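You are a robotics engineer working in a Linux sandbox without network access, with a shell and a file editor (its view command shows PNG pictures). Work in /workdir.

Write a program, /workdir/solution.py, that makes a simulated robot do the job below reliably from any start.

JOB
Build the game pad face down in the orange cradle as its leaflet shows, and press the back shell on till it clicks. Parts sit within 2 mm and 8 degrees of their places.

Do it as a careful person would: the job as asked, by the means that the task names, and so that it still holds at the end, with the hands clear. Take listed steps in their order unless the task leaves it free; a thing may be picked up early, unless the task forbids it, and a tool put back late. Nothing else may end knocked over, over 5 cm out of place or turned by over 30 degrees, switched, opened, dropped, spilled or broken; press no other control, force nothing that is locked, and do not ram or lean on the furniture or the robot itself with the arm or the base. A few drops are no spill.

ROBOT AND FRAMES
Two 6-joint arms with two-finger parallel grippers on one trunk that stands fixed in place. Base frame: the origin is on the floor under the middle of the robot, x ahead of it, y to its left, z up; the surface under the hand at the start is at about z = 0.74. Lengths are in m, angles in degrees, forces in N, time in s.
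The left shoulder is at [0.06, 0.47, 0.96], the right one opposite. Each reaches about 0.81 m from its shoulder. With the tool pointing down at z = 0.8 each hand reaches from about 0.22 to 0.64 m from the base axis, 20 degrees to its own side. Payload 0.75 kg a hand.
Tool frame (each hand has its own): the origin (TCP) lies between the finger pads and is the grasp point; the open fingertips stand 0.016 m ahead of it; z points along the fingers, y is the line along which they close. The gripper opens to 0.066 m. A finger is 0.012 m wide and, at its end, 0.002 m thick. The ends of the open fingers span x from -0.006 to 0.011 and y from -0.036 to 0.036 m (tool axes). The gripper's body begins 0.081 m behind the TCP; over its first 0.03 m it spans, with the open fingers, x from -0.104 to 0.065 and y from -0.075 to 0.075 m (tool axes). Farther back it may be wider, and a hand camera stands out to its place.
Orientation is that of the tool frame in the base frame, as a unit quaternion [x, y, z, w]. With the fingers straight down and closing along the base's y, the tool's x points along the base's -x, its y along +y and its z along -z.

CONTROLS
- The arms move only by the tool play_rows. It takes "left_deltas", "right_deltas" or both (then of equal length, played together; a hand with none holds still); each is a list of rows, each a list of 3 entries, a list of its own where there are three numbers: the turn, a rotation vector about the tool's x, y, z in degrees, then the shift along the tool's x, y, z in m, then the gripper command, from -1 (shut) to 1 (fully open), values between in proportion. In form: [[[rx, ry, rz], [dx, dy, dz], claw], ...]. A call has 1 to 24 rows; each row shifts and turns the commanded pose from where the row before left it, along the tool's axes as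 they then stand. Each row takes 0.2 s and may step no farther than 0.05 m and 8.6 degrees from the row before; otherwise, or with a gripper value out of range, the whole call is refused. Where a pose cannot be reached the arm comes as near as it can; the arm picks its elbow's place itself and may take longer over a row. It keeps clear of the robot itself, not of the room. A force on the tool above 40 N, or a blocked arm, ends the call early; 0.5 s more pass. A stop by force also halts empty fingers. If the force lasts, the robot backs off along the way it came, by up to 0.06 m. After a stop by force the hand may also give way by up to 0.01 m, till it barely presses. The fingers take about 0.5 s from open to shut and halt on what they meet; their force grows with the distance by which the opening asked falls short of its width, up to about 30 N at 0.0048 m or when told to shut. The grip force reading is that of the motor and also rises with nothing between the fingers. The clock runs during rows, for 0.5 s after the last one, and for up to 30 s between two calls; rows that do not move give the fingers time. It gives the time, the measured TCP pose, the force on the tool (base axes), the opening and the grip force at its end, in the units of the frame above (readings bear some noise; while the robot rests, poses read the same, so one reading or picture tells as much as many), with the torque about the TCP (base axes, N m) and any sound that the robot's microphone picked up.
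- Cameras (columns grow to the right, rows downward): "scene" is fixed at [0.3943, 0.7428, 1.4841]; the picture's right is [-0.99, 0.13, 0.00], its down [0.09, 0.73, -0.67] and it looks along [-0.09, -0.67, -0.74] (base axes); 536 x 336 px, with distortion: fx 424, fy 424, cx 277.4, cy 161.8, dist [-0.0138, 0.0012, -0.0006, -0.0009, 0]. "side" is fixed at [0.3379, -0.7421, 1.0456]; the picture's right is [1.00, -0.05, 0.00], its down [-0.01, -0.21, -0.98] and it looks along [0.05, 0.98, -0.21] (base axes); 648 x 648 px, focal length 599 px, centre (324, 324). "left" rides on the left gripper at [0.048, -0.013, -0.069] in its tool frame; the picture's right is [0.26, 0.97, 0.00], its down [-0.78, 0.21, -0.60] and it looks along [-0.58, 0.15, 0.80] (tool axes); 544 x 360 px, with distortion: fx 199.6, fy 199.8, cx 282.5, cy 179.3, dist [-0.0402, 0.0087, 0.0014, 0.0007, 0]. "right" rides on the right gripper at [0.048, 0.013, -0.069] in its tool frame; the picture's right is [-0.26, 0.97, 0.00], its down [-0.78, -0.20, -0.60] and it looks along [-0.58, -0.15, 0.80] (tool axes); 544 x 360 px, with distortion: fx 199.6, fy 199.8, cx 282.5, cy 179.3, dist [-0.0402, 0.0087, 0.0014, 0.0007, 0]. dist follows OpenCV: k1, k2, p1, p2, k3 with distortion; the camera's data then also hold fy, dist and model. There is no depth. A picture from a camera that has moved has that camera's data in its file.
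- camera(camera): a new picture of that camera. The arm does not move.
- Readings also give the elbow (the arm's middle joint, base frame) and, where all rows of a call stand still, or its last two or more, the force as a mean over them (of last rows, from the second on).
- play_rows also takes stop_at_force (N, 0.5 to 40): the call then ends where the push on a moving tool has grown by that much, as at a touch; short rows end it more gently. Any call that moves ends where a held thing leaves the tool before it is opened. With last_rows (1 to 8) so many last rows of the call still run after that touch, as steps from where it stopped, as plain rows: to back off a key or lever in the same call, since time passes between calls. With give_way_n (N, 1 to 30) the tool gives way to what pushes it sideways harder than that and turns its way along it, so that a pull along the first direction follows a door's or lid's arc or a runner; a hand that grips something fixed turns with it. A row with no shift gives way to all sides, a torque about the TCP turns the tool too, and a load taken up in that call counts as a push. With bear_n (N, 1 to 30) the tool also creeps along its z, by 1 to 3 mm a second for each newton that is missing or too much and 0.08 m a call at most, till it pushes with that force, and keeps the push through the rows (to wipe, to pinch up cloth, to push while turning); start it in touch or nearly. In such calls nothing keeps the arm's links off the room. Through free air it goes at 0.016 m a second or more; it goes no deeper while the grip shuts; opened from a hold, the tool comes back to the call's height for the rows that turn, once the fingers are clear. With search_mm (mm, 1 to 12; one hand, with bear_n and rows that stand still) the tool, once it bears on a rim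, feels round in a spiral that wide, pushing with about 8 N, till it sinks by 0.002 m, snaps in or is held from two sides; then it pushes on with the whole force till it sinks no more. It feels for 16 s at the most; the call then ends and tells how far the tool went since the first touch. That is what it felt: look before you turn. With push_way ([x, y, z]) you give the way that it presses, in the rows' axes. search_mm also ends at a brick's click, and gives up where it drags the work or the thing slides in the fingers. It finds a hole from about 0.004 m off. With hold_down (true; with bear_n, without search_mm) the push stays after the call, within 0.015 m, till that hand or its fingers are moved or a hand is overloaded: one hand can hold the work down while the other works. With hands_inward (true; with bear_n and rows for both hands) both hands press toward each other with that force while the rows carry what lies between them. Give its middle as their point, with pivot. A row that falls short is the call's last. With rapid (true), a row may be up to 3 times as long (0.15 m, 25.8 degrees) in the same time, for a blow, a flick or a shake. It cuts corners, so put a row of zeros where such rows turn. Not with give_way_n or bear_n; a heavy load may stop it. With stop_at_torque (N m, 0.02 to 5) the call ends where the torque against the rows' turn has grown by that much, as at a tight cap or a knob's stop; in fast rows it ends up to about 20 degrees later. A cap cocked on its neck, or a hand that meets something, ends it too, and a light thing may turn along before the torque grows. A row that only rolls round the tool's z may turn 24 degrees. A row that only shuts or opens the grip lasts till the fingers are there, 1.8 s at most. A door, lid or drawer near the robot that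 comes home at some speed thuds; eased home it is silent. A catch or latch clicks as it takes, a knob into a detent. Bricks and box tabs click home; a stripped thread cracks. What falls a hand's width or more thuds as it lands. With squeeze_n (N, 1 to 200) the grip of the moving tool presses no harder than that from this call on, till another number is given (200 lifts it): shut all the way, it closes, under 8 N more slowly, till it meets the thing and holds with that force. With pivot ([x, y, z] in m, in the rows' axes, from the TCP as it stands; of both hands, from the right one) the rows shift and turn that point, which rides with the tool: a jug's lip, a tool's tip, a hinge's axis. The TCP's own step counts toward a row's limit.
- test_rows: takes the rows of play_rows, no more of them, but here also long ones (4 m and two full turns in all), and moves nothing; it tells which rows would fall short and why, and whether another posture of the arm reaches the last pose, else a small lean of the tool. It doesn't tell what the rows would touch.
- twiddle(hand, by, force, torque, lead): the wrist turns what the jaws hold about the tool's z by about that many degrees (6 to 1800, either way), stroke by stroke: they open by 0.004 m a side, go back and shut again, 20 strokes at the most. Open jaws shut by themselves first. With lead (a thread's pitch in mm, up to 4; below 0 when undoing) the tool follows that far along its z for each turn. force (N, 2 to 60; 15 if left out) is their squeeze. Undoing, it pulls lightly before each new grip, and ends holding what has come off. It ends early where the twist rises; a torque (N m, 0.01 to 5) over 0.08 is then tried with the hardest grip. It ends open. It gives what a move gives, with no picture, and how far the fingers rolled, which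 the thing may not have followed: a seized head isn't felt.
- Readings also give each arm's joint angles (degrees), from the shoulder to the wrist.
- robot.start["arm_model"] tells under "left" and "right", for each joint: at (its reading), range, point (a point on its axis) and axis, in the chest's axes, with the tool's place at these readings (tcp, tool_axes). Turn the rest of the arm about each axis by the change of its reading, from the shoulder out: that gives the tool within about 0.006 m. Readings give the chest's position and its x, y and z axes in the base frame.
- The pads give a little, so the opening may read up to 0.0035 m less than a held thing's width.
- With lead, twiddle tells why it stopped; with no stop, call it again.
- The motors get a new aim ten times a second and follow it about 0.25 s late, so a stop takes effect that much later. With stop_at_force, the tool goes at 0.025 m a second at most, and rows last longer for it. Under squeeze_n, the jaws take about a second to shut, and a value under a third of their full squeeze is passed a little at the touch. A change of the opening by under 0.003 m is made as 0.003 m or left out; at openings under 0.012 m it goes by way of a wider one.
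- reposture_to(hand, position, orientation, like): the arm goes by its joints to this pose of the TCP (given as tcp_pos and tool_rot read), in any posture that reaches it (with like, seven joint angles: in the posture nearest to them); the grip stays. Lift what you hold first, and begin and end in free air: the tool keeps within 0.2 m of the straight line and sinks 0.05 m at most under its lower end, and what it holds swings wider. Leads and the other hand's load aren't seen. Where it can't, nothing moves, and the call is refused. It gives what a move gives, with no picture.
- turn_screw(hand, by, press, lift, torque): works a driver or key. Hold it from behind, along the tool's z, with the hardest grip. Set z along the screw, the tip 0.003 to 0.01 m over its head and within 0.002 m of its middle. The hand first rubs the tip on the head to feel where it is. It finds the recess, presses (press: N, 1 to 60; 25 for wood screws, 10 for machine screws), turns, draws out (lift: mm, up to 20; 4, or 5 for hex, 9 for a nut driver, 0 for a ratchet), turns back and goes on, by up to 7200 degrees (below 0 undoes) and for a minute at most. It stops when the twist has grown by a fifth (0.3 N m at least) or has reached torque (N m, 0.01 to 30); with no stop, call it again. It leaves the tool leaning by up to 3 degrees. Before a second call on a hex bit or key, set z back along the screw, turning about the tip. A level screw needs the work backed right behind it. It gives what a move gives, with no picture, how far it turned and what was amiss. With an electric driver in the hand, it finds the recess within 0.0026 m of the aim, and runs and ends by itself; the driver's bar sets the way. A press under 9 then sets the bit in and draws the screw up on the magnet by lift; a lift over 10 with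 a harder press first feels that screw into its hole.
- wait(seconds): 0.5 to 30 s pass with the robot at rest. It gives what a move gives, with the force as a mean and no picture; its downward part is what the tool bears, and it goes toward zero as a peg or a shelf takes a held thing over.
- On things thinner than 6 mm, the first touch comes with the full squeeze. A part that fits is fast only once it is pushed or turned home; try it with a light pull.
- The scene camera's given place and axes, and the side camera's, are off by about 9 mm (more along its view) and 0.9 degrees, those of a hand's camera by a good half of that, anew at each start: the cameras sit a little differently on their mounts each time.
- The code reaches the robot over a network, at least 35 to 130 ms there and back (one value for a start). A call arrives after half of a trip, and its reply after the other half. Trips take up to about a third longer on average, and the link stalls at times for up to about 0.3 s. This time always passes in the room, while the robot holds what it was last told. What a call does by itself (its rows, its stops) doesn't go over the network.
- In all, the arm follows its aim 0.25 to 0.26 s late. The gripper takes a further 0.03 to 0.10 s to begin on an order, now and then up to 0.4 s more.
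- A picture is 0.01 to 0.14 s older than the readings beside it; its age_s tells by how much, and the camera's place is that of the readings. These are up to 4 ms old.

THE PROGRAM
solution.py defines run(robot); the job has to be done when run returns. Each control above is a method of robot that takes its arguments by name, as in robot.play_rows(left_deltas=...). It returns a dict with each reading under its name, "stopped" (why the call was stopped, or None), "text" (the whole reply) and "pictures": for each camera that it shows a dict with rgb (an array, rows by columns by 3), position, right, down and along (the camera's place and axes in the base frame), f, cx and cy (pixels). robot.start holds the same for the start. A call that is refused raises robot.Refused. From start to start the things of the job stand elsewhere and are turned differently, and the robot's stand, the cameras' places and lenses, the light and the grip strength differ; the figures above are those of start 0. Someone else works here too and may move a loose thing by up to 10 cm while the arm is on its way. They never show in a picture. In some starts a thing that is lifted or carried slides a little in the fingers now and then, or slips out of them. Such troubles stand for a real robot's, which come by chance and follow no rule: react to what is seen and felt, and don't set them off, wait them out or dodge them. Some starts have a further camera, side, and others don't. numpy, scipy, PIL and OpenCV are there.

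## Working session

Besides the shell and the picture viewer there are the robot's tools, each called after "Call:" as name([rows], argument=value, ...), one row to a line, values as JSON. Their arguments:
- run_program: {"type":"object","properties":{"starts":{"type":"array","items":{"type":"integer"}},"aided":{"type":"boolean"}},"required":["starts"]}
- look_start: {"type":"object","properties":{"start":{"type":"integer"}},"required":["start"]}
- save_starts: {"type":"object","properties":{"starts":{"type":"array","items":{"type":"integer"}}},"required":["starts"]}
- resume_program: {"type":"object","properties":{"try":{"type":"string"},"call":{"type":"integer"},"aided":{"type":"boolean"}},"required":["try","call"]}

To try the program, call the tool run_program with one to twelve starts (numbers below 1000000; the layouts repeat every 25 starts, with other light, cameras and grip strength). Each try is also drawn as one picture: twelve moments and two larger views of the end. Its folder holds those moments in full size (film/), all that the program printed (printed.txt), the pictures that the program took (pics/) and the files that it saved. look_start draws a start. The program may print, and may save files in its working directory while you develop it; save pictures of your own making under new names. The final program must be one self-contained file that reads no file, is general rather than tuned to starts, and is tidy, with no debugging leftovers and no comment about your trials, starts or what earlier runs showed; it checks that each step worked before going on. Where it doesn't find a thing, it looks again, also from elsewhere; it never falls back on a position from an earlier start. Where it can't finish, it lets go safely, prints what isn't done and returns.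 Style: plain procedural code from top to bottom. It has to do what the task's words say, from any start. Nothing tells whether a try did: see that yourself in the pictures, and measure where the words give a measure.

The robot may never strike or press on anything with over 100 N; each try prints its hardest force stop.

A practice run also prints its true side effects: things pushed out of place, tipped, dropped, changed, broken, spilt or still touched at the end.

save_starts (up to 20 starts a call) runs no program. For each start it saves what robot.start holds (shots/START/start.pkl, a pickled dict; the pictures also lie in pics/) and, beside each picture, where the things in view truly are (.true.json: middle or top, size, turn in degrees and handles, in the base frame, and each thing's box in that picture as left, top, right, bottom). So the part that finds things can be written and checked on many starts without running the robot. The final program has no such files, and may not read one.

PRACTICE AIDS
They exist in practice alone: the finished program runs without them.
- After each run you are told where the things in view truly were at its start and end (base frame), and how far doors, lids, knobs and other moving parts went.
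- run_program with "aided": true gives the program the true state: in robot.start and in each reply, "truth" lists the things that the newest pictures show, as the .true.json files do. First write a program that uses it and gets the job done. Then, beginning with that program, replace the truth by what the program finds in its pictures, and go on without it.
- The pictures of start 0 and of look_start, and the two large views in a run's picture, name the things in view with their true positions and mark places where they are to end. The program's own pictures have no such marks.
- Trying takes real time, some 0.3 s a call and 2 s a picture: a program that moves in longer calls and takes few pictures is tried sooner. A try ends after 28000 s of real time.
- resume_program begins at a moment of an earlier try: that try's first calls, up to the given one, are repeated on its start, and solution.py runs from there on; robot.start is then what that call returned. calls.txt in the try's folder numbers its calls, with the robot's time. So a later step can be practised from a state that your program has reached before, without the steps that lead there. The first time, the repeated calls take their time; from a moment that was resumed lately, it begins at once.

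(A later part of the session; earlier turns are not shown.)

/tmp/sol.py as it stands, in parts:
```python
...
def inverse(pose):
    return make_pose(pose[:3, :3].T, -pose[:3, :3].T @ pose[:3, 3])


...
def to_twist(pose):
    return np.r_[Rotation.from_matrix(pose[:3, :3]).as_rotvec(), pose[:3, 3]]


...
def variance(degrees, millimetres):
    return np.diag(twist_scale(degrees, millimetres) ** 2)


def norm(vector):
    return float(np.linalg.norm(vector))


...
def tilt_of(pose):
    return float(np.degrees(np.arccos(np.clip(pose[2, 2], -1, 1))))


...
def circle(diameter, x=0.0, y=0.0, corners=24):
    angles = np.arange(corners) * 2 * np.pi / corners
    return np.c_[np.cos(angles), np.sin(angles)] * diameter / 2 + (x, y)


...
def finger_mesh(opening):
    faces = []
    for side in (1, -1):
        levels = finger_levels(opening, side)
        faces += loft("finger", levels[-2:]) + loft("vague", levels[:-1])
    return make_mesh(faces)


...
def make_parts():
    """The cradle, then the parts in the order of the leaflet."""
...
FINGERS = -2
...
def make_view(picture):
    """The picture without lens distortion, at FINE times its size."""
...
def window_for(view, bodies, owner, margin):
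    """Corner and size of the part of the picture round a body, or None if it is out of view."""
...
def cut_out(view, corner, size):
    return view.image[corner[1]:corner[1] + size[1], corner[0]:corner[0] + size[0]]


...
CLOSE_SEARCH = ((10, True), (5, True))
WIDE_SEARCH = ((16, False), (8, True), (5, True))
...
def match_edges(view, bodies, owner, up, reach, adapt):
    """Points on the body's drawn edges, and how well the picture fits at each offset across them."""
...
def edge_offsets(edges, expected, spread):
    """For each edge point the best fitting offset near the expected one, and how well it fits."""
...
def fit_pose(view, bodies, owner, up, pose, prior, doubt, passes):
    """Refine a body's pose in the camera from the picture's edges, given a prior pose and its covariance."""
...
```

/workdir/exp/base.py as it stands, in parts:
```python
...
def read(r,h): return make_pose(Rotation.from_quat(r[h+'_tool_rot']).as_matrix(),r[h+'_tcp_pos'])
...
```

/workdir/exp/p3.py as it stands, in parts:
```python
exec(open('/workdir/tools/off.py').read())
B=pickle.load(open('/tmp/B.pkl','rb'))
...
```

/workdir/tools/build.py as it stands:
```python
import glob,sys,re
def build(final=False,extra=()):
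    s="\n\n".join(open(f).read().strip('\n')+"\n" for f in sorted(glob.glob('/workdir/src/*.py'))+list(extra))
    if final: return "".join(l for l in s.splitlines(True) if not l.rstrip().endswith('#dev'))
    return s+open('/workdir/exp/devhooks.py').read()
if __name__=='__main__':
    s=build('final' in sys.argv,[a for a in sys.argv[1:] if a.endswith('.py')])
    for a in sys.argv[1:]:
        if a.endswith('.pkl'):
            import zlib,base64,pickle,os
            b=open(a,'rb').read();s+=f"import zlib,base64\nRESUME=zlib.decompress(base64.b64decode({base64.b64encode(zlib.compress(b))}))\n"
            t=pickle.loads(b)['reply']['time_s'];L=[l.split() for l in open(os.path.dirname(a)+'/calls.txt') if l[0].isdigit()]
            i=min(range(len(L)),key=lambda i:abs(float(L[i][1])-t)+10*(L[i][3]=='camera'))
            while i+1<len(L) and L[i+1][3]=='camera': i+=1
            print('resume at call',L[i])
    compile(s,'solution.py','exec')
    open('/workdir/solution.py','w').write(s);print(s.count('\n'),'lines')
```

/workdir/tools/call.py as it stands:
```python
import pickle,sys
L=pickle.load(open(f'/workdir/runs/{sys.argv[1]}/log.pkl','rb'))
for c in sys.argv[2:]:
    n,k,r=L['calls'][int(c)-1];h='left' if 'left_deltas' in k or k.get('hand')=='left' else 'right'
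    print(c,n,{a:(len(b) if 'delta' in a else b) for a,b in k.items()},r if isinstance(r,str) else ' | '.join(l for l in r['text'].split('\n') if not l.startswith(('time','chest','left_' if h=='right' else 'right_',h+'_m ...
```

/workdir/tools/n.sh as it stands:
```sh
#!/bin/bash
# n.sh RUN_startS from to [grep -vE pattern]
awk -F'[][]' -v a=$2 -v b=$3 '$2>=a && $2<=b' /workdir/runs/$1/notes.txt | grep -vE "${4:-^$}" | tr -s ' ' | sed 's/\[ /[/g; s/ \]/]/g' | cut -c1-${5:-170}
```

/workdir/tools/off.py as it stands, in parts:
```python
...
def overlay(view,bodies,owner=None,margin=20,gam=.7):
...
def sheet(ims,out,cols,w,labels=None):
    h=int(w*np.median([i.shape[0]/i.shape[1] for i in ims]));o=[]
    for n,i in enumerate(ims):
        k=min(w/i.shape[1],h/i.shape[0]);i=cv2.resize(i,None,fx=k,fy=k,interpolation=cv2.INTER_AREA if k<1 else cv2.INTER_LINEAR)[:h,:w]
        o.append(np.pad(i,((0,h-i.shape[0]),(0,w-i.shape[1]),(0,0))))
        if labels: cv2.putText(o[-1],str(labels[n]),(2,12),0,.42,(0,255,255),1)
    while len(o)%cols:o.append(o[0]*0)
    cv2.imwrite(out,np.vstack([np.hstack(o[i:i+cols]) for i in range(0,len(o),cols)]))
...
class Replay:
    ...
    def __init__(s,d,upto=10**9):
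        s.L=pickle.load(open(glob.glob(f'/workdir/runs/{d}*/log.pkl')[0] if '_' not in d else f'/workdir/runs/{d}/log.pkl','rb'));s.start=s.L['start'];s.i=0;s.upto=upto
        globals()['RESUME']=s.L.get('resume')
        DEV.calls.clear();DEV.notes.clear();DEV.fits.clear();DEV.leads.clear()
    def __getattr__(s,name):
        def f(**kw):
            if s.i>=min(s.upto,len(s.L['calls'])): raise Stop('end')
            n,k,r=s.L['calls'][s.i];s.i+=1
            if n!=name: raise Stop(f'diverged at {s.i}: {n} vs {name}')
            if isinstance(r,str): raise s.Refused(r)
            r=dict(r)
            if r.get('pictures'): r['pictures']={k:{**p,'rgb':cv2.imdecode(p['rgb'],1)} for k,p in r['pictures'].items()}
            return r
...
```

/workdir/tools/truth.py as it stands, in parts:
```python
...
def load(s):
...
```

View /tmp/a.png

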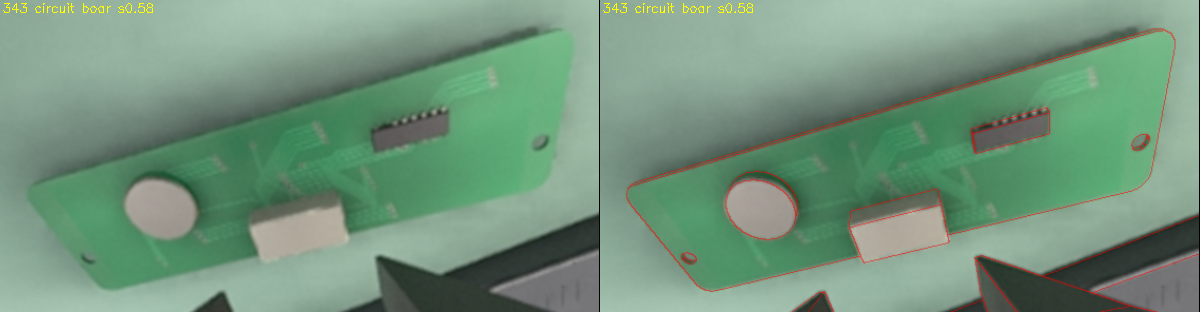

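```bash
cd /workdir && export OMP_NUM_THREADS=1 OPENBLAS_NUM_THREADS=1 && cat > tools/edges.py <<'EOF'
# edges.py RUN out cols width call:name ... : shows good (green) / bad (red) edge points of the best logged fit
exec(open('/workdir/tools/off.py').read())
P={p.name:p for p in make_parts()}
_L={}
def logof(d):
    if d not in _L: _L.clear();_L[d]=pickle.load(open(f'/workdir/runs/{d}/log.pkl','rb'))
    return _L[d]
def viewof(L,f):
    pic=dict(next(iter(L['calls'][f['call']-1][2]['pictures'].values())));pic['rgb']=cv2.imdecode(pic['rgb'],1);v=make_view(pic);v.image*=f['gains'];return v
def bodiesof(f,pose):
    return [(0,P[f['name']].mesh,pose),(FINGERS,finger_mesh(f['opening']),f['eye'])]+[(1,P[n].mesh,f['world']@T) for n,T in f['others'].items() if n!=f['name']]
if __name__=='__main__':
    out,cols,w=sys.argv[1],int(sys.argv[2]),int(sys.argv[3]);ims=[];lab=[]
    for it in sys.argv[4:]:
        d,c,name=it.split(':');L=logof(d);name=name.replace('_',' ')
        f=max([f for f in L['fits'] if f['call']==int(c) and name in f['name']],key=lambda f:f['fit']['quality'])
        v=viewof(L,f);B=bodiesof(f,f['fit']['pose'])
        e=match_edges(v,B,0,f['world'][:3,2],5,True);o,ft=edge_offsets(e,np.zeros(len(e.fit)),.7);good=(ft>.55)&(abs(o)<1.5)
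        cc,s=window_for(v,B,0,16);z=3
        im=cv2.resize((255*(np.clip(cut_out(v,cc,s),0,255)/255)**.7).astype('u1')[:,:,::-1],None,fx=z,fy=z,interpolation=cv2.INTER_CUBIC)
        for p,g,t in zip(e.pixels,good,ft): cv2.circle(im,tuple(((p-cc+.5)*z).astype(int).tolist()),2,(255,255,0) if g else (0,0,255) if t<.55 else (0,200,255),-1)
        ims.append(im);lab.append(f"{it} {good.mean():.2f}")
    sheet(ims,out,cols,w,lab)
EOF
grep -n "SLIPPED" -B3 runs/019_start11/notes.txt | grep "track.*pad" | cut -c1-140 | head; python tools/edges.py /tmp/a.png 1 1100 019_start6:343:circuit
```

```text
396-[240]   track menu contact pad s0.56 q0.27 n211 t0.01 d0.09 [ -7.71 -10.71   3.58   0.33   0.68   1.12]
398-[240]   track menu contact pad s0.57 q0.27 n213 t0.01 d0.09 [ -7.12 -11.34   4.01   0.34   0.91   1.51]
400-[242]   track menu contact pad s0.57 q0.29 n221 t0.01 d0.09 [-5.84 -7.51  2.92 -0.19 -0.07 -0.63]
405-[244]   track menu contact pad s0.62 q0.35 n223 t0.01 d0.09 [-8.51 -9.08  3.19  0.07 -0.11  0.  ]
489-[312]   track button contact pad s0.62 q0.26 n379 t0.01 d0.09 [-1.29 -4.3   0.5  -0.12  1.02 -1.06]
491-[312]   track button contact pad s0.62 q0.26 n382 t0.01 d0.09 [-1.21 -4.46  0.52 -0.13  1.02 -1.12]
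493-[315]   track button contact pad s0.61 q0.21 n431 t0.01 d0.09 [-2.39 -4.29  0.89 -0.25  0.99 -1.23]
498-[317]   track button contact pad s0.61 q0.22 n425 t0.01 d0.09 [-2.17 -4.53  0.69 -0.28  1.02 -1.16]
```

View /tmp/a.png

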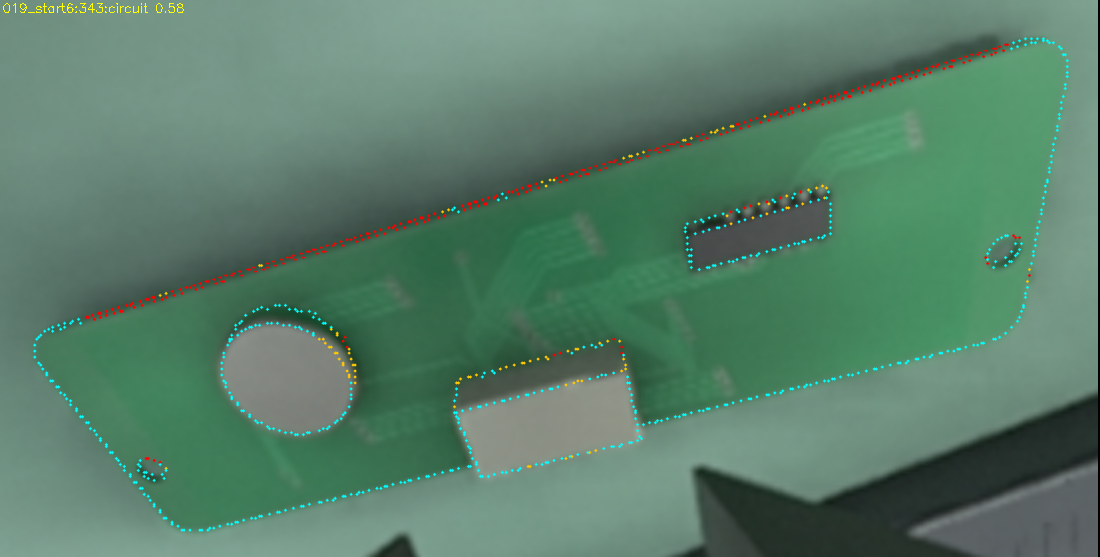

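```bash
cd /workdir && export OMP_NUM_THREADS=1 OPENBLAS_NUM_THREADS=1 && tools/n.sh 019_start6 208 231 'nudge|recogn' 190 | tail -16; python tools/call.py 019_start6 226 227 228;  tools/n.sh 019_start12 211 244 'nudge|recogn' 190 | tail -22; python tools/call.py 019_start12 239 240 241; python tools/see.py 019_start6 /tmp/a.png 2 500 222:purple:m130 222:purple:rm130
```

```text
[208] plan purple button right (0, 0, 13.4, 0, 15) lean -19 cost 0.69 spot None q [59. 38. 94. 15. 62. -145.]
[210] plan purple button right (0, 0, 13.4, 0, 15) lean -19 cost 0.49 spot None q [60. 38. 94. 15. 62. -145.]
[213] track purple button s0.99 q0.60 n84 t0.02 d0.14 [0.69 -0.62 0.65 -1.13 -1.51 3.01]
[213] plan purple button right (0, 0, 13.4, 0, 15) lean -19 cost 0.48 spot None q [60. 38. 94. 15. 62. -145.]
[215] track purple button s0.85 q0.52 n93 t0.02 d0.11 [0.54 -0.3 -1.1 0.11 -1.89 2.08]
[217] closed 13.60 of 15.00 force 32.90 [1.4, 1.3, 6.6]
[219] track purple button s0.89 q0.71 n56 t0.02 d0.10 [0.16 -0.62 0.03 0.53 -1.22 1.16]
[221] track front shell s0.91 q0.57 n897 t0.02 d0.11 [0.15 0.23 0.03 -0.3 0.08 -0.55]
[221] track purple button s1.00 q0.86 n59 t0.02 d0.10 [0.72 0.67 -0.62 -0.01 -0.5 0.6]
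[223] track front shell s0.86 q0.54 n813 t0.02 d0.10 [0.06 0.04 0.13 -0.41 -0.12 0.09]
[223] track purple button s1.00 q0.86 n61 t0.02 d0.10 [0.48 0.37 0.24 0.22 -2.38 2.14]
[224] at gate [-0.11 0.25 0.03 -0.26 -0.18 14.54] TRUE [453, -31, 770] y-17 t1
[225] lower [0.05 0.05 0.03 -0.12 0.14 9.99] [2.8, 2.4, 1.3]
[226] lower [-0.3 0.13 0.06 -0.14 -0.65 6.82] [-3.2, -3.7, 1.7]
[227] TEXT play_rows stopped in row 1 (right hand): the force on the tool passed its limit at 40 N (the readings are from after the stop); the commanded pose is now the measured one
[227] STOP stopped in row 1 (right hand): the force on the tool passed its limit at 40 N (the readings are from after the stop); the commanded pose is now the measured one
226 play_rows {'right_deltas': 2} right_tcp_pos: [0.455, -0.0312, 0.7855] | right_contact_force: [-3.2, -3.7, 1.7] | right_gripper_width: 0.0136 | right_joint angles: [42.2, 52.1, 0.0, 62.6, 21.7, 54.7, -54.9] | right joints allow a turn about the tool's z of: [230.0, -120.0]
227 play_rows {'right_deltas': 1, 'squeeze_n': 200} right_tcp_pos: [0.456, -0.0302, 0.7865] | right_contact_force: [1.5, 0.8, 0.9] | right_mean force: [-0.29, -1.59, 0.18] | right_gripper_width: 0.0218 | right_joint angles: [42.2, 52.2, 0.0, 62.3, 21.6, 54.6, -55.1] | right joints allow a turn about the tool's z of: [230.0, -120.0] | stops so far: 1, the hardest at 40 N | stopped in row 1 (right hand): the force on the tool passed its limit at 40 N (the readings are from after the stop); the commanded pose is now the measured one
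228 play_rows {'right_deltas': 5} right_tcp_pos: [0.4554, -0.0368, 0.8124] | right_contact_force: [4.6, 3.8, -1.6] | right_gripper_width: 0.0187 | right_joint angles: [41.8, 49.0, 0.0, 63.2, 20.7, 57.4, -54.1] | right joints allow a turn about the tool's z of: [230.0, -120.0] | stops so far: 1, the hardest at 40 N
[213] plan purple button left (0, 0, 13.4, 0, 15) lean 34 cost 2.62 spot None q [-67. 64. 48. -25. 40. -136.]
[216] track purple button s1.00 q0.81 n69 t0.01 d0.14 [-0.19 -0.04 -6.69 0.44 -0.16 1.21]
[216] plan purple button left (0, 0, 13.4, 0, 15) lean 34 cost 2.70 spot None q [-67. 64. 48. -25. 41. -134.]
[218] track purple button s1.00 q0.96 n86 t0.02 d0.11 [-0.01 0.29 0.05 0.74 -0.05 2.69]
[224] closed 13.80 of 15.00 force 33.00 [1.4, -4.4, -2.3]
[226] track front shell none
[226] track purple button s1.00 q0.86 n44 t0.02 d0.10 [0.28 1.25 0.09 -1.28 -0.82 3.94]
[228] track front shell s0.92 q0.69 n895 t0.02 d0.14 [0.25 0.06 -0.09 -1.06 -0.63 -0.43]
[228] track purple button s1.00 q0.94 n41 t0.02 d0.10 [1.1 1.12 -1.66 -0.04 0.01 3.9]
[230] track front shell s0.94 q0.71 n936 t0.02 d0.13 [0.06 -0.01 -0.05 0.01 0.26 -0.09]
[230] track purple button s0.95 q0.84 n37 t0.02 d0.10 [0.45 1.43 -0.89 -0.02 -0.13 3.76]
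[231] at gate [-0.09 0.02 0.01 0.38 -0.67 15.8] TRUE [454, 70, 772] y137 t1
[232] lower [0.41 0.26 -0.17 -0.39 1.33 9.46] [-1.5, 2.2, 3.1]
[233] lower [0.3 0.31 -0.15 -0.58 0.89 7.89] [-2.9, 3.5, 4.7]
[234] lower [0.19 0.34 -0.14 -0.85 0.61 7.81] [-3.0, 3.4, 7.1]
[235] rub [0.21 0.17 0.22 -0.34 1. 8.07] [2.9, -6.0, -1.8]
[236] rub [-0.37 0.18 -0.07 -0.16 0.79 8.65] [4.9, -5.4, -1.9]
[237] rub [0.02 0.16 -0.07 -0.55 0.9 8.08] [-3.7, 0.9, 2.6]
[238] rub [0.38 0.33 0.15 -0.91 -0.24 7.64] [-3.8, 1.9, 2.9]
[239] rub [0.04 0.14 -0.57 -0.73 -1.05 7.72] [-3.8, 2.7, 6.5]
[240] TEXT play_rows stopped in row 1 (left hand): the force on the tool passed its limit at 40 N (the readings are from after the stop); the commanded pose is now the measured one
[240] STOP stopped in row 1 (left hand): the force on the tool passed its limit at 40 N (the readings are from after the stop); the commanded pose is now the measured one
239 play_rows {'left_deltas': 8} left_tcp_pos: [0.459, 0.0845, 0.7805] | left_contact_force: [-3.8, 2.7, 6.5] | left_gripper_width: 0.0139 | left_joint angles: [34.9, 42.7, 0.0, 88.0, 49.3, 35.7, 90.7] | left joints allow a turn about the tool's z of: [260.0, -80.0]
240 play_rows {'left_deltas': 1, 'squeeze_n': 200} left_tcp_pos: [0.4617, 0.0841, 0.7819] | left_contact_force: [2.9, -1.6, 0.2] | left_mean force: [-4.37, 2.68, 7.52] | left_gripper_width: 0.0221 | left_joint angles: [34.7, 42.8, 0.0, 87.6, 49.6, 35.8, 90.4] | left joints allow a turn about the tool's z of: [260.0, -80.0] | stops so far: 1, the hardest at 40 N | stopped in row 1 (left hand): the force on the tool passed its limit at 40 N (the readings are from after the stop); the commanded pose is now the measured one
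241 play_rows {'left_deltas': 5} left_tcp_pos: [0.4592, 0.0927, 0.8072] | left_contact_force: [4.2, -3.7, -1.7] | left_gripper_width: 0.0191 | left_joint angles: [33.9, 38.9, 0.0, 89.4, 47.3, 38.0, 92.6] | left joints allow a turn about the tool's z of: [270.0, -80.0] | stops so far: 1, the hardest at 40 N
```

View /tmp/a.png

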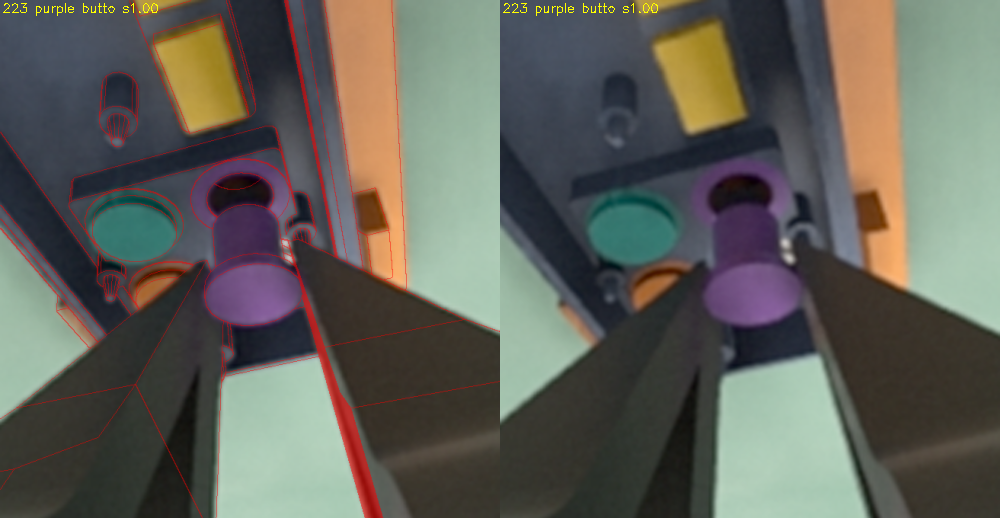

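```bash
cd /workdir && export OMP_NUM_THREADS=1 OPENBLAS_NUM_THREADS=1 && tools/n.sh 019_start9 131 175 'nudge|recogn' 150 | head -48; python tools/edges.py /tmp/a.png 3 400 019_start11:240:menu_con 019_start11:244:menu_con 019_start11:315:button_con
```

```text
[131] track front shell s0.94 q0.54 n1010 t0.02 d0.16 [-0.42 -0.4 -0.39 0.52 -0.33 -0.57]
[131] track second menu key s0.81 q0.61 n55 t0.00 d0.15 [-0.59 0.63 2.49 -0.04 -0.34 0.58]
[131] RESULT second menu key True [-0.17 0.15 0.44 0. 0.02 0.15] TRUE [452, -75, 755] y91 t0
[131] ===== direction key t 206.00
[131] plan direction key left (0, 0, 13.5, 60, 30) lean -46 cost 4.67 spot None q [-17. 58. 64. -55. 59. 107.]
[134] plan direction key left (0, 0, 13.5, 60, 30) lean -46 cost 4.19 spot None q [-16. 60. 61. -53. 61. 106.]
[137] track direction key s0.00 q0.00 n0 t0.07 d0.13 [0.1 -0.06 0.01 0.08 -0.17 0.9]
[137] plan direction key left (0, 0, 13.5, 30, 30) lean -40 cost 3.56 spot None q [-14. 52. 74. -53. 41. 92.]
[139] track direction key s0.76 q0.64 n142 t0.01 d0.13 [0.23 -0.62 0.04 0.85 -0.47 0.25]
[139] plan direction key left (0, 0, 13.5, 30, 30) lean -40 cost 3.33 spot None q [-14. 52. 74. -53. 41. 92.]
[141] track direction key s0.75 q0.59 n167 t0.01 d0.10 [0.12 -0.33 -0.31 -0.13 -0.6 -0.01]
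[145] closed 29.00 of 30.00 force 33.60 [6.8, -1.5, -0.3]
[147] track front shell none
[147] track direction key s0.53 q0.37 n106 t0.03 d0.09 [0.07 0.31 -3.98 -1.72 -0.93 0.96]
[147] SLIPPED? TRUE [606, 218, 756] y112 t0
[147] track direction key s0.58 q0.38 n112 t0.03 d0.09 [-0.01 0.12 -5.87 -1.61 -1.03 0.97]
[149] track front shell s0.91 q0.61 n991 t0.02 d0.09 [-0.05 0.16 -0.08 -0.6 0.37 -0.65]
[149] track direction key s0.68 q0.55 n133 t0.03 d0.09 [-0.39 0.12 -6.03 -1.55 -1.06 0.83]
[151] track front shell s0.84 q0.47 n869 t0.02 d0.08 [-0.27 0.16 0.21 -0.26 0.09 0.36]
[151] track direction key s0.69 q0.51 n130 t0.01 d0.09 [0.2 0.19 -0.7 -0.62 -0.74 0.44]
[152] at gate [0.08 -0.01 -0.07 -0.05 0.63 16.97] TRUE [464, -111, 771] y125 t0
[153] lower [0.2 -0.51 -0.12 1.02 1.11 13.27] [-0.3, 0.8, 2.0]
[154] rub [-0.32 -0.09 0.29 -0.86 -0.95 13.03] [2.7, -3.9, -2.0]
[155] rub [0.17 0.16 -0.34 -1.41 -1.22 12.94] [2.9, -5.9, -1.7]
[156] rub [-0.18 -0.12 0.17 0.04 -0.4 12.94] [-3.6, 3.7, 2.3]
[157] rub [0.02 0.33 -0.38 1.44 1.1 13.32] [-2.0, 2.5, 1.0]
[158] rub [0.04 0.06 0.19 1.04 0.44 13.51] [4.3, -6.8, -2.7]
[161] track front shell s0.85 q0.47 n849 t0.02 d0.08 [-0.12 0.17 0.16 -0.2 0.17 -0.26]
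[161] track direction key s0.71 q0.56 n127 t0.01 d0.09 [-0.02 -0.08 0.96 -0.01 -0.3 0.25]
[164] at gate [0.3 -0.05 -0.11 0.66 -0.25 15.12] TRUE [463, -111, 769] y131 t0
[165] lower [0.4 -0.36 -0.22 1.44 0.37 13.51] [-4.2, 5.0, 3.4]
[166] rub [-0.32 0.13 0.28 -1.68 -1.58 13.02] [4.0, -5.2, -2.5]
[167] rub [-0.18 0.25 -0.19 -1.46 -2.16 12.99] [0.4, -2.6, -1.7]
[168] rub [0.09 -0.09 0.32 0.73 1.27 12.81] [-3.8, 4.8, 2.8]
[169] rub [-0.34 0.71 -0.27 -2.04 -1.54 13.75] [-0.9, 0.9, -2.2]
[170] rub [-0.28 -0.05 0.16 2.28 1.47 12.83] [-3.4, 4.1, 0.9]
[173] track front shell s0.83 q0.46 n851 t0.02 d0.08 [0.15 0.08 -0.07 0.18 -0.12 0.16]
[173] track direction key s0.79 q0.59 n147 t0.01 d0.09 [-0.06 0.66 -1.28 -1.69 -1.44 0.92]
[174] at gate [-0.18 0.33 -0.29 -0.48 -0.34 15.04] TRUE [463, -111, 770] y128 t0
[175] lower [-0.22 0.09 0. -0.26 0.29 12.66] [-3.8, 6.4, 5.7]
```

View /tmp/a.png

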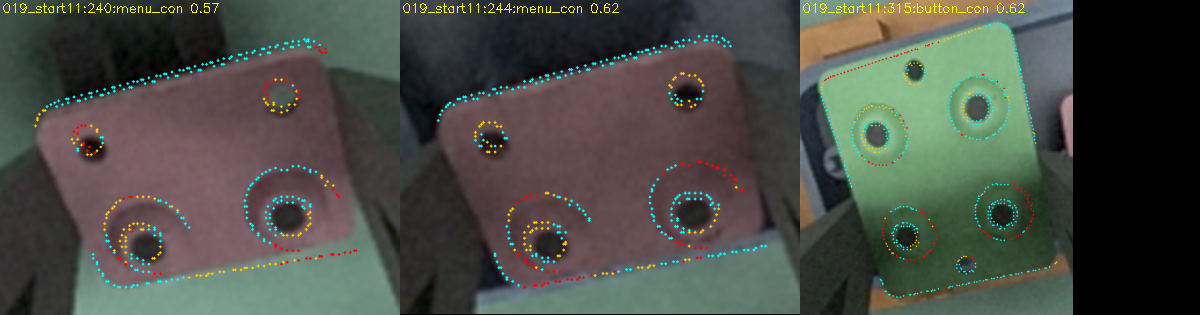

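```bash
cd /workdir && export OMP_NUM_THREADS=1 OPENBLAS_NUM_THREADS=1 && cat > /tmp/t.py <<'EOF'
__name__='x'
exec(open('/workdir/tools/edges.py').read())
ims=[];lab=[]
for d in sorted(glob.glob('/workdir/runs/019*')):
    d=d.split('/')[-1];L=logof(d);seen=set()
    for f in L['fits']:
        if f['held']==f['name'] and 'contact' in f['name'] and f['name'] not in seen:
            seen.add(f['name']);v=viewof(L,f);B=bodiesof(f,f['prior'])
            fit=fit_pose(v,B,0,f['world'][:3,2],f['prior'],f['prior'],variance(15,8),WIDE_SEARCH+CLOSE_SEARCH)
            pr=inverse(f['eye'])@f['prior'];ft=inverse(f['eye'])@fit.pose
            print(d,f['call'],f['name'][:6],f['hand'][0],'op %.1f'%(f['opening']*1e3),'s %.2f -> %.2f'%(f['fit']['share'],fit.share),'tool d',(ft[:3,3]-pr[:3,3])*1e3,'rot',to_twist(inverse(pr)@ft)[:3]*57.3,'lean %.0f'%(180-tilt_of(pr)))
            if d[-2:] in('11','12'): ims.append(overlay(v,bodiesof(f,fit.pose),0,30));lab.append(f"{d} {f['call']}")
sheet(ims,'/tmp/a.png',3,400,lab)
EOF
python /tmp/t.py
```

```text
019_start1 239 menu c r op 33.4 s 0.60 -> 0.65 tool d [-1.36 -0.27  2.84] rot [4.5  4.19 0.9 ] lean 0
019_start1 262 direct r op 36.0 s 0.73 -> 0.73 tool d [-2.16 -0.17  1.77] rot [-2.3  -1.61  0.72] lean 10
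019_start1 288 button r op 36.1 s 0.75 -> 0.73 tool d [-1.66 -0.25  2.18] rot [-1.23 -0.35  0.09] lean 19
019_start10 245 menu c l op 33.5 s 0.60 -> 0.58 tool d [-0.01  0.38  2.48] rot [-1.65 -4.83  0.47] lean 19
019_start10 287 direct l op 36.2 s 0.86 -> 0.87 tool d [-0.23 -0.03  0.74] rot [-0.42 -3.63  0.33] lean 27
019_start10 312 button l op 36.2 s 0.73 -> 0.72 tool d [-2.11  0.53  3.21] rot [1.62 0.13 0.16] lean 10
019_start11 240 menu c r op 32.9 s 0.56 -> 0.57 tool d [ 0.76  0.38 -1.34] rot [ -7.76 -12.24   4.4 ] lean 0
019_start11 269 direct l op 35.7 s 0.67 -> 0.67 tool d [-0.32 -0.2   0.2 ] rot [-1.5   4.76 -0.63] lean 0
019_start11 312 button r op 35.7 s 0.62 -> 0.63 tool d [ 0.6  -0.11  1.36] rot [-1.28 -4.45  0.53] lean 19
019_start12 259 menu c l op 33.0 s 0.68 -> 0.73 tool d [-1.94  0.24  2.65] rot [-12.03   6.76  -4.15] lean 10
019_start12 310 direct l op 35.5 s 0.83 -> 0.84 tool d [ 0.08 -0.12  0.7 ] rot [-0.35 -5.21  0.24] lean 27
019_start12 334 button l op 35.7 s 0.72 -> 0.72 tool d [-0.63  0.26  1.98] rot [ 3.18 -4.09 -0.96] lean 10
019_start5 244 menu c l op 33.5 s 0.76 -> 0.48 tool d [-1.25  0.92  3.03] rot [ 7.22 -1.63 -1.46] lean 27
019_start5 267 direct l op 44.1 s 0.82 -> 0.78 tool d [2.64 0.4  2.18] rot [ 2.07 -0.31 -0.62] lean 19
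019_start5 315 button l op 35.9 s 0.79 -> 0.79 tool d [-0.52  0.23  1.46] rot [-2.46  3.31 -0.95] lean 10
019_start6 255 menu c l op 33.0 s 0.60 -> 0.52 tool d [-0.49 -0.11  2.07] rot [ 2.84 -7.34 -0.92] lean 19
019_start6 304 direct r op 35.7 s 0.81 -> 0.81 tool d [-3.31 -0.44  2.81] rot [-2.11 -1.2   0.38] lean 10
019_start6 327 button r op 35.7 s 0.61 -> 0.42 tool d [ 0.95  0.04 -1.59] rot [2.62 3.08 2.76] lean 19
019_start7 265 menu c r op 33.5 s 0.82 -> 0.81 tool d [-0.52 -0.41  1.64] rot [2.53 5.19 0.9 ] lean 10
019_start7 290 direct r op 36.2 s 0.89 -> 0.89 tool d [-0.16 -0.17  0.96] rot [1.01 3.18 0.41] lean 10
019_start7 316 button r op 36.2 s 0.63 -> 0.62 tool d [-1.75 -0.49  2.71] rot [-1.61 -0.44  0.22] lean 10
019_start9 365 menu c r op 24.0 s 0.77 -> 0.79 tool d [-1.29 -0.    3.8 ] rot [ 5.49 -6.99  1.9 ] lean 10
019_start9 390 direct l op 35.7 s 0.68 -> 0.68 tool d [-2.06  0.39  2.8 ] rot [ 2.45 -1.19 -0.72] lean 0
019_start9 469 button l op 35.5 s 0.73 -> 0.72 tool d [-0.18  0.03  0.57] rot [2.08 5.76 0.65] lean 27
```

View /tmp/a.png

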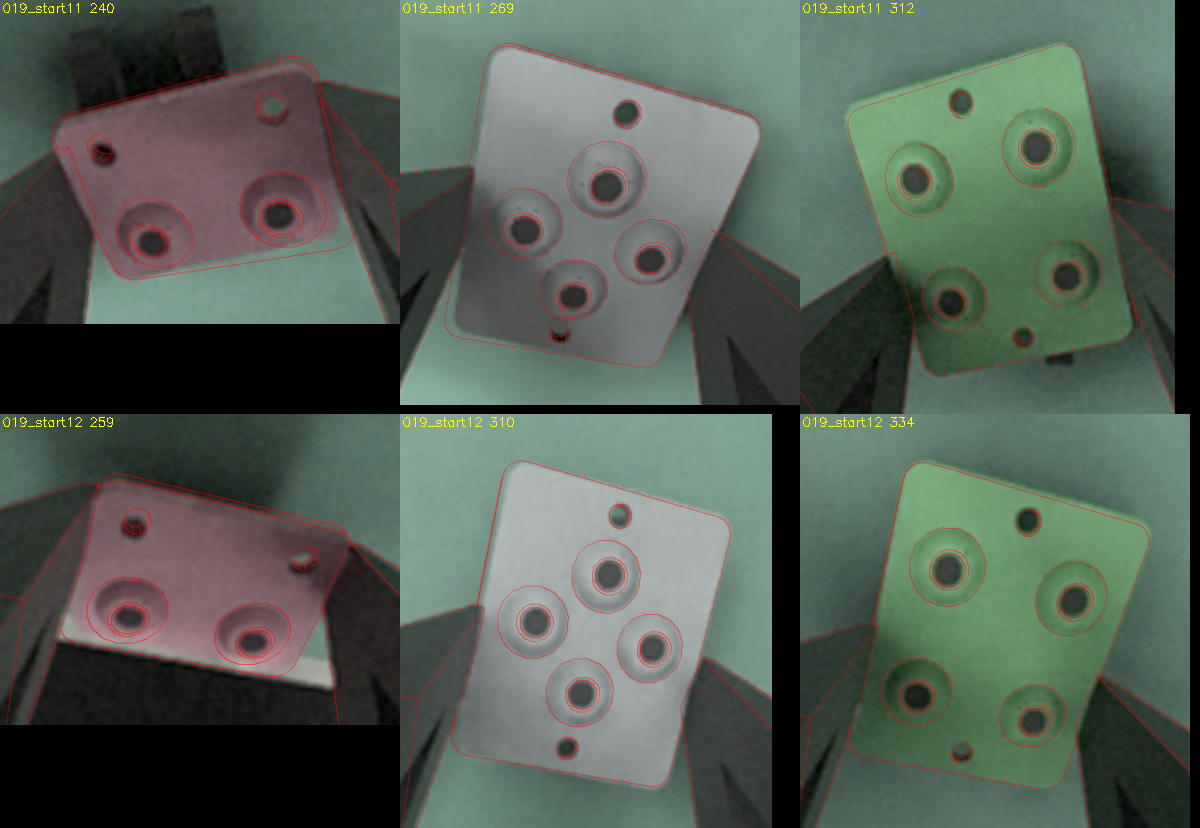

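```bash
cd /workdir && export OMP_NUM_THREADS=1 OPENBLAS_NUM_THREADS=1 && cat > /tmp/t.py <<'EOF'
__name__='x'
exec(open('/workdir/tools/edges.py').read())
def squashed(mesh,axis,a,b,c):
    M=np.diag([b,b,c])+(a-b)*np.outer(axis,axis)
    n=mesh.normal@np.linalg.inv(M)
    return SimpleNamespace(**{**vars(mesh),'start':mesh.start@M,'end':mesh.end@M,'middle':mesh.middle@M,'normal':n/np.linalg.norm(n,axis=1,keepdims=True)})
for d in sorted(glob.glob('/workdir/runs/019*'))[int(sys.argv[1])::2]:
    d=d.split('/')[-1];L=logof(d);seen=set()
    for f in L['fits']:
        if f['held']==f['name'] and 'contact' in f['name'] and f['name'] not in seen:
            seen.add(f['name']);v=viewof(L,f);B=bodiesof(f,f['prior']);pr=inverse(f['eye'])@f['prior']
            ax=np.eye(3)[np.abs(pr[1,:3]).argmax()];W=P[f['name']].size@ax;R=[]
            for a in (.97,.95,.93,.91):
                for b in (1,1.015,1.03,1.045):
                    B[0]=(0,squashed(P[f['name']].mesh,ax,a,b,b),f['prior'])
                    fit=fit_pose(v,B,0,f['world'][:3,2],f['prior'],f['prior'],variance(5,1.5),WIDE_SEARCH)
                    R.append((fit.quality,a,b,fit))
            q,a,b,fit=max(R,key=lambda r:r[0]);ft=inverse(f['eye'])@fit.pose
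            print(d[4:],f['name'][:6],'ratio %.3f'%(f['opening']/W),a,b,'a/b %.3f'%(a/b),'s %.2f -> %.2f q %.2f -> %.2f'%(f['fit']['share'],fit.share,f['fit']['quality'],q),(ft[:3,3]-pr[:3,3])*1e3,to_twist(inverse(pr)@ft)[:3]*57.3)
EOF
python /tmp/t.py 0 > /tmp/o0 & python /tmp/t.py 1 > /tmp/o1; wait; cat /tmp/o0 /tmp/o1
```

```text
start1 menu c ratio 0.928 0.97 1.045 a/b 0.928 s 0.60 -> 0.81 q 0.19 -> 0.37 [-1.27 -0.21  2.69] [-1.21  0.15  0.08]
start1 direct ratio 0.947 0.97 1.015 a/b 0.956 s 0.73 -> 0.77 q 0.38 -> 0.50 [-1.74 -0.09  0.95] [ 0.53  0.33 -0.05]
start1 button ratio 0.950 0.97 1.015 a/b 0.956 s 0.75 -> 0.82 q 0.35 -> 0.40 [-0.81 -0.09  0.72] [ 0.38  0.06 -0.28]
start11 menu c ratio 0.914 0.91 1.045 a/b 0.871 s 0.56 -> 0.69 q 0.27 -> 0.33 [ 1.32  0.22 -1.59] [ 1.06  0.77 -0.35]
start11 direct ratio 0.939 0.97 1.03 a/b 0.942 s 0.67 -> 0.90 q 0.31 -> 0.52 [-0.94  0.2   1.37] [ 0.87 -0.02  0.22]
start11 button ratio 0.939 0.95 1 a/b 0.950 s 0.62 -> 0.92 q 0.26 -> 0.37 [ 1.44  0.04 -0.2 ] [ 0.72  0.69 -0.21]
start5 menu c ratio 0.931 0.91 1.045 a/b 0.871 s 0.76 -> 0.47 q 0.38 -> 0.24 [ 1.18 -0.37 -1.96] [ 1.74 -0.21 -0.12]
start5 direct ratio 0.959 0.97 1.03 a/b 0.942 s 0.82 -> 0.94 q 0.48 -> 0.52 [2.72 0.46 2.14] [-1.13 -3.43 -0.04]
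start5 button ratio 0.945 0.97 1.015 a/b 0.956 s 0.79 -> 0.89 q 0.37 -> 0.53 [-0.33  0.28  1.23] [ 0.33 -0.59  0.04]
start7 menu c ratio 0.931 0.97 1.03 a/b 0.942 s 0.82 -> 0.93 q 0.36 -> 0.56 [-0.67 -0.41  1.91] [-1.07 -0.14  0.04]
start7 direct ratio 0.953 0.97 1 a/b 0.970 s 0.89 -> 0.95 q 0.50 -> 0.68 [ 0.23 -0.07  0.12] [-0.08  0.46 -0.09]
start7 button ratio 0.953 0.97 1 a/b 0.970 s 0.63 -> 0.65 q 0.35 -> 0.36 [-0.55 -0.13  0.76] [-0.26  0.13 -0.27]
start10 menu c ratio 0.931 0.97 1.045 a/b 0.928 s 0.60 -> 0.77 q 0.20 -> 0.29 [-0.16  0.34  2.36] [-4.67  0.03  0.03]
start10 direct ratio 0.953 0.97 1 a/b 0.970 s 0.86 -> 0.94 q 0.47 -> 0.59 [-0.1   0.13  0.51] [ 0.17  0.01 -0.08]
start10 button ratio 0.953 0.97 1 a/b 0.970 s 0.73 -> 0.76 q 0.37 -> 0.37 [-0.63  0.13  0.78] [0.09 0.36 0.3 ]
start12 menu c ratio 0.917 0.95 1 a/b 0.950 s 0.68 -> 0.76 q 0.40 -> 0.46 [-0.53 -0.14  0.46] [-9.62  4.14 -2.46]
start12 direct ratio 0.934 0.97 1.015 a/b 0.956 s 0.83 -> 0.94 q 0.51 -> 0.71 [-0.42  0.29  1.66] [-0.1  -0.04  0.13]
start12 button ratio 0.939 0.95 1 a/b 0.950 s 0.72 -> 0.84 q 0.33 -> 0.45 [ 0.43 -0.03 -0.01] [-0.25 -0.23  0.11]
start6 menu c ratio 0.917 0.97 1.045 a/b 0.928 s 0.60 -> 0.75 q 0.21 -> 0.27 [-1.32  0.59  3.97] [-2.05 -1.35  0.13]
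start6 direct ratio 0.939 0.97 1.015 a/b 0.956 s 0.81 -> 0.82 q 0.40 -> 0.45 [-2.2  -0.23  1.26] [ 0.31 -0.21 -0.17]
start6 button ratio 0.939 0.91 1.045 a/b 0.871 s 0.61 -> 0.57 q 0.29 -> 0.30 [ 2.15  0.42 -3.62] [-0.73 -0.39 -0.45]
start9 menu c ratio 0.923 0.97 1.045 a/b 0.928 s 0.77 -> 0.96 q 0.41 -> 0.69 [-1.42 -0.31  4.33] [ 0.76  0.4  -0.14]
start9 direct ratio 0.939 0.95 1.015 a/b 0.936 s 0.68 -> 0.85 q 0.33 -> 0.36 [-0.59  0.01  0.19] [-1.45 -0.04  0.  ]
start9 button ratio 0.934 0.95 1 a/b 0.950 s 0.73 -> 0.95 q 0.42 -> 0.65 [ 0.21  0.05 -0.61] [0.02 0.09 0.04]
```

```bash
cd /workdir && export OMP_NUM_THREADS=1 OPENBLAS_NUM_THREADS=1 && tools/n.sh 019_start9 132 137 'nudge' 150 | head -20; python tools/see.py 019_start9 /tmp/a.png 4 300 134:direction_key:rg 137:direction_key:rg 141:direction_key:rg 151:direction_key:rg 134:direction_key:g 137:direction_key:g 141:direction_key:g 151:direction_key:g
```

```text
[134] recognise direction key s0.78 q0.60 n142 t0.01 d0.14 [0.25 -0.35 0.01 -0.75 -0.76 1.25]
[134] recognise direction key s0.81 q0.63 n152 t0.01 d0.14 [0.36 -0.3 5.91 -0.51 -0.86 1.21]
[134] recognise direction key s0.90 q0.70 n164 t0.01 d0.14 [0.54 -0.11 -2.52 -0.12 -0.14 1.13]
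[134] plan direction key left (0, 0, 13.5, 60, 30) lean -46 cost 4.19 spot None q [-16. 60. 61. -53. 61. 106.]
[137] track direction key s0.00 q0.00 n0 t0.07 d0.13 [0.1 -0.06 0.01 0.08 -0.17 0.9]
[137] recognise direction key s0.06 q0.03 n10 t0.07 d0.14 [0.01 -0.01 -19.9 -2.34 -1.07 0.02]
[137] recognise direction key s0.06 q0.03 n9 t0.07 d0.14 [0.02 -0.01 -31. -1.38 0.02 0.04]
[137] recognise direction key s0.09 q0.04 n14 t0.07 d0.14 [0.01 -0.01 -31.24 -1.73 0.07 0.02]
[137] recognise direction key s0.28 q0.16 n34 t0.06 d0.36 [0.16 0.02 44.89 5.49 -10.19 0.81]
[137] recognise direction key s0.38 q0.21 n45 t0.03 d0.41 [-0.34 -0.73 -20.74 -40.38 9.82 -6.07]
[137] recognise direction key s0.26 q0.11 n34 t0.06 d0.36 [-0.37 0.07 -21.02 1.47 -7.34 -2.4]
[137] recognise direction key s0.82 q0.62 n295 t0.01 d0.09 [0.14 -0. 6.65 -3.23 -1.5 0.93]
[137] recognise direction key s0.77 q0.60 n281 t0.01 d0.09 [0.04 0.16 -2.55 0.89 -3.39 0.9]
[137] recognise direction key s0.76 q0.59 n281 t0.01 d0.09 [0.05 0.01 16.32 -3.35 -2.36 0.99]
[137] plan direction key left (0, 0, 13.5, 30, 30) lean -40 cost 3.56 spot None q [-14. 52. 74. -53. 41. 92.]
```

View /tmp/a.png

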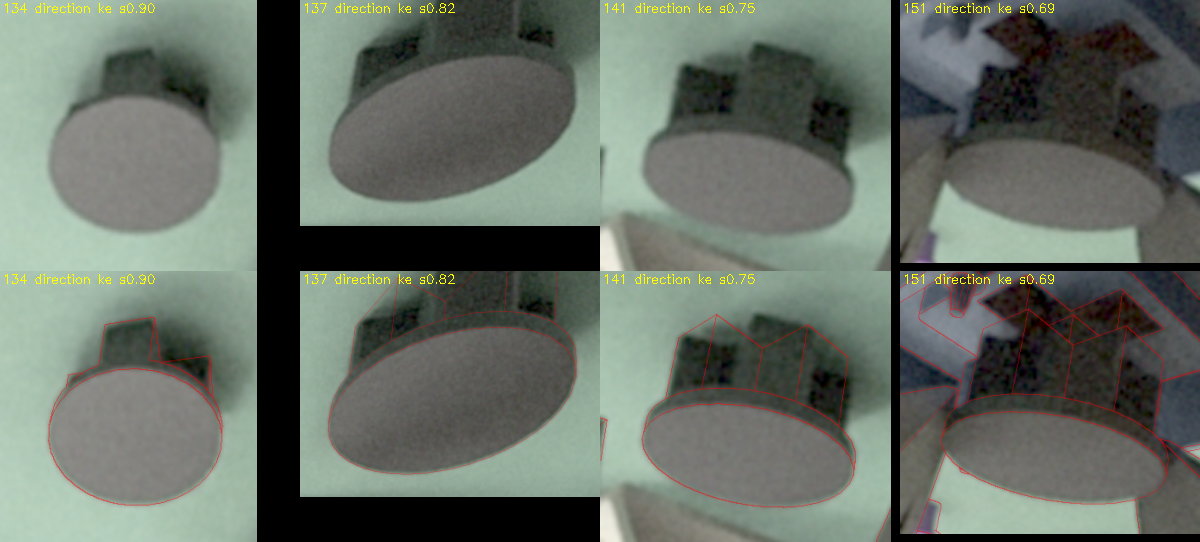

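```bash
cd /workdir && export OMP_NUM_THREADS=1 OPENBLAS_NUM_THREADS=1 && tools/n.sh 019_start6 16 34 'nudge|recog' 330 | head -30; python tools/call.py 019_start6 25 27 29; tools/n.sh 019_start9 404 452 'nudge|recog| rub' 130 | head -40
```

```text
[16] track cradle s0.97 q0.65 n822 t0.02 d0.40 [0.05 0.12 0.01 -0.43 0.24 -2.79]
[16] track front shell s0.86 q0.57 n771 t0.02 d0.36 [0.03 -0.02 -0.15 0.75 -0.7 -1.46]
[16] track back shell s1.00 q0.89 n200 t0.02 d0.44 [-2.53 0.14 0.01 0.64 -0.02 0.61]
[16] track circuit board none
[16] track direction key s1.00 q0.78 n58 t0.01 d0.34 [-0.18 0.11 0.58 0.72 0.73 3.07]
[16] track direction contact pad s0.94 q0.67 n170 t0.01 d0.37 [-2.7 -0.59 0.69 -0.11 0.27 -1.36]
[16] track button contact pad none
[16] track menu contact pad none
[16] track orange button none
[16] track teal button none
[16] track white button none
[16] track purple button none
[16] track first menu key none
[16] track second menu key none
[16] ===== front shell t 29.50
[16] plan front shell left (-20, 0, 9, 180, 58) lean 34 cost 3.05 spot None q [-40. 43. 93. 52. 38. 79.]
[18] plan front shell left (-20, 0, 9, 180, 58) lean 34 cost 2.63 spot None q [-40. 43. 94. 53. 38. 79.]
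[20] track front shell s0.94 q0.69 n1132 t0.02 d0.13 [-0.04 0.03 -0.08 -0.23 -0.2 0.16]
[22] tips over table 2.65 part -0.00 0.00
[23] closed 57.10 of 58.00 force 22.20 [0.5, -1.4, -0.4]
[25] track cradle none
[25] track front shell s0.89 q0.61 n1070 t0.02 d0.10 [-0.13 -0.17 -0.33 0.54 -0.19 0.18]
[27] STOP None
[29] STOP None
[30] track cradle s0.83 q0.58 n479 t0.01 d0.16 [-0.39 0.31 0.04 0.33 -0.67 0.46]
[30] track front shell s0.94 q0.67 n1121 t0.02 d0.11 [0.52 3.86 0.88 1.86 0.48 -4.03]
[30] SLIPPED? TRUE [508, -67, 794] y-89 t4
[30] track front shell s0.94 q0.68 n1126 t0.02 d0.11 [0.51 3.88 0.88 1.87 0.48 -4.05]
[33] track cradle s0.85 q0.30 n240 t0.00 d0.13 [0.07 -0.07 0.11 1.54 0.09 -0.69]
[33] track front shell s0.95 q0.70 n1134 t0.02 d0.11 [-0.01 0.04 -0.02 0.02 -0. -0.03]
25 camera {'camera': 'left'} taken
27 play_rows {'left_deltas': 18} left_tcp_pos: [0.5082, -0.0347, 0.8077] | left_contact_force: [1.9, -0.4, 1.0] | left_gripper_width: 0.0571 | left_joint angles: [41.4, 71.0, 0.0, 23.7, 26.7, 65.9, 121.9] | left hand out of reach, approached as far as the arm can: row 17 (row 17: joint 2 at its end (1 is at the shoulder); short by 0.009 m and 0.0 degrees) | left joints allow a turn about the tool's z of: [290.0, -50.0]
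29 play_rows {'left_deltas': 5} left_tcp_pos: [0.5081, -0.0349, 0.8006] | left_contact_force: [1.2, -1.2, 0.4] | left_gripper_width: 0.0571 | left_joint angles: [41.4, 70.9, 0.0, 25.3, 27.2, 64.3, 120.9] | left hand out of reach, approached as far as the arm can: row 4 (row 4: joint 2 at its end (1 is at the shoulder); short by 0.007 m and 1.0 degrees) | left joints allow a turn about the tool's z of: [290.0, -50.0]
[404] track direction contact pad s0.94 q0.68 n567 t0.01 d0.11 [0.06 -0.18 0.04 0.12 0.2 -0.88]
[406] tips over table 1.39 part 0.34 0.21
[407] closed 35.70 of 38.00 force 8.80 [-2.2, -2.9, 3.5]
[409] track front shell s0.97 q0.73 n444 t0.02 d0.23 [-0.08 -0.1 -0.3 0.06 -0.65 -0.24]
[409] track direction contact pad s0.77 q0.36 n452 t0.01 d0.10 [1.82 0.9 0.15 0.23 2.56 -1.81]
[411] track front shell s0.87 q0.66 n912 t0.02 d0.14 [0.05 0.2 0.09 -0.68 0.36 0.92]
[411] track direction contact pad s0.74 q0.47 n424 t0.01 d0.11 [-0.18 -0.27 0.12 0.4 2.51 -2.92]
[413] track front shell s0.83 q0.52 n767 t0.02 d0.13 [-0.21 -0.13 0.06 0.51 -0.33 -0.23]
[413] track direction contact pad s0.78 q0.50 n448 t0.01 d0.11 [0.02 0. -0.07 0.32 2.02 -2.27]
[414] at gate [0.25 0.2 0.1 -0.52 0.5 7.87] TRUE [463, -110, 773] y-90 t2
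[415] lower [0.37 0.22 -0.37 -0.24 0.95 4.47] [-1.1, -1.2, 1.2]
[423] track front shell s0.87 q0.59 n828 t0.02 d0.13 [-0.17 0.01 0.09 -0.33 -0.14 -0.25]
[423] track direction contact pad s0.77 q0.51 n461 t0.01 d0.10 [-1.27 -0.66 -0.37 -0.09 -0.85 1.13]
[425] at gate [-0.02 -0.01 -0.01 -0.41 -0.91 7.09] TRUE [462, -110, 772] y-87 t0
[426] lower [0.45 0.44 0.01 -0.87 1.72 5.82] [-1.4, 0.0, 1.9]
[431] lower [-0.03 -0.11 -0.15 0.2 0.37 2.69] [-1.7, -2.4, 1.6]
[432] lower [0.09 0.11 -0.02 -0.56 0.77 3.] [-1.2, 0.2, 3.6]
[436] track front shell s0.88 q0.58 n847 t0.02 d0.13 [-0.09 0.07 0.3 -0.49 0.28 -0.17]
[436] track direction contact pad s0.85 q0.53 n506 t0.01 d0.10 [0.1 -0.31 -0.2 -0.1 -0.92 1.]
[437] at gate [0.07 -0.13 -0.24 -0.38 0.05 7.91] TRUE [463, -109, 772] y-92 t0
[438] lower [0.07 0.2 0.01 -1.41 0.47 4.72] [-0.8, 0.5, 4.0]
[442] lower [0.18 0.09 -0.01 -0.47 0.55 3.61] [-2.7, -3.1, 5.2]
[447] track front shell s0.88 q0.59 n884 t0.02 d0.13 [-0.2 0.05 -0.28 -0.14 0.26 0.12]
[447] track direction contact pad s0.77 q0.53 n461 t0.01 d0.10 [-0.75 -0.08 0.21 -0.12 -0.58 0.66]
[449] at gate [-0.08 -0.02 0.09 -0.82 0.62 8.25] TRUE [464, -109, 772] y-90 t0
[450] lower [0.27 0.18 0.19 -0.71 0.51 2.96] [1.3, 1.3, 1.4]
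[451] lower [-0.07 -0.16 0.16 0.65 -0.12 0.55] [-3.9, -4.7, 2.7]
```

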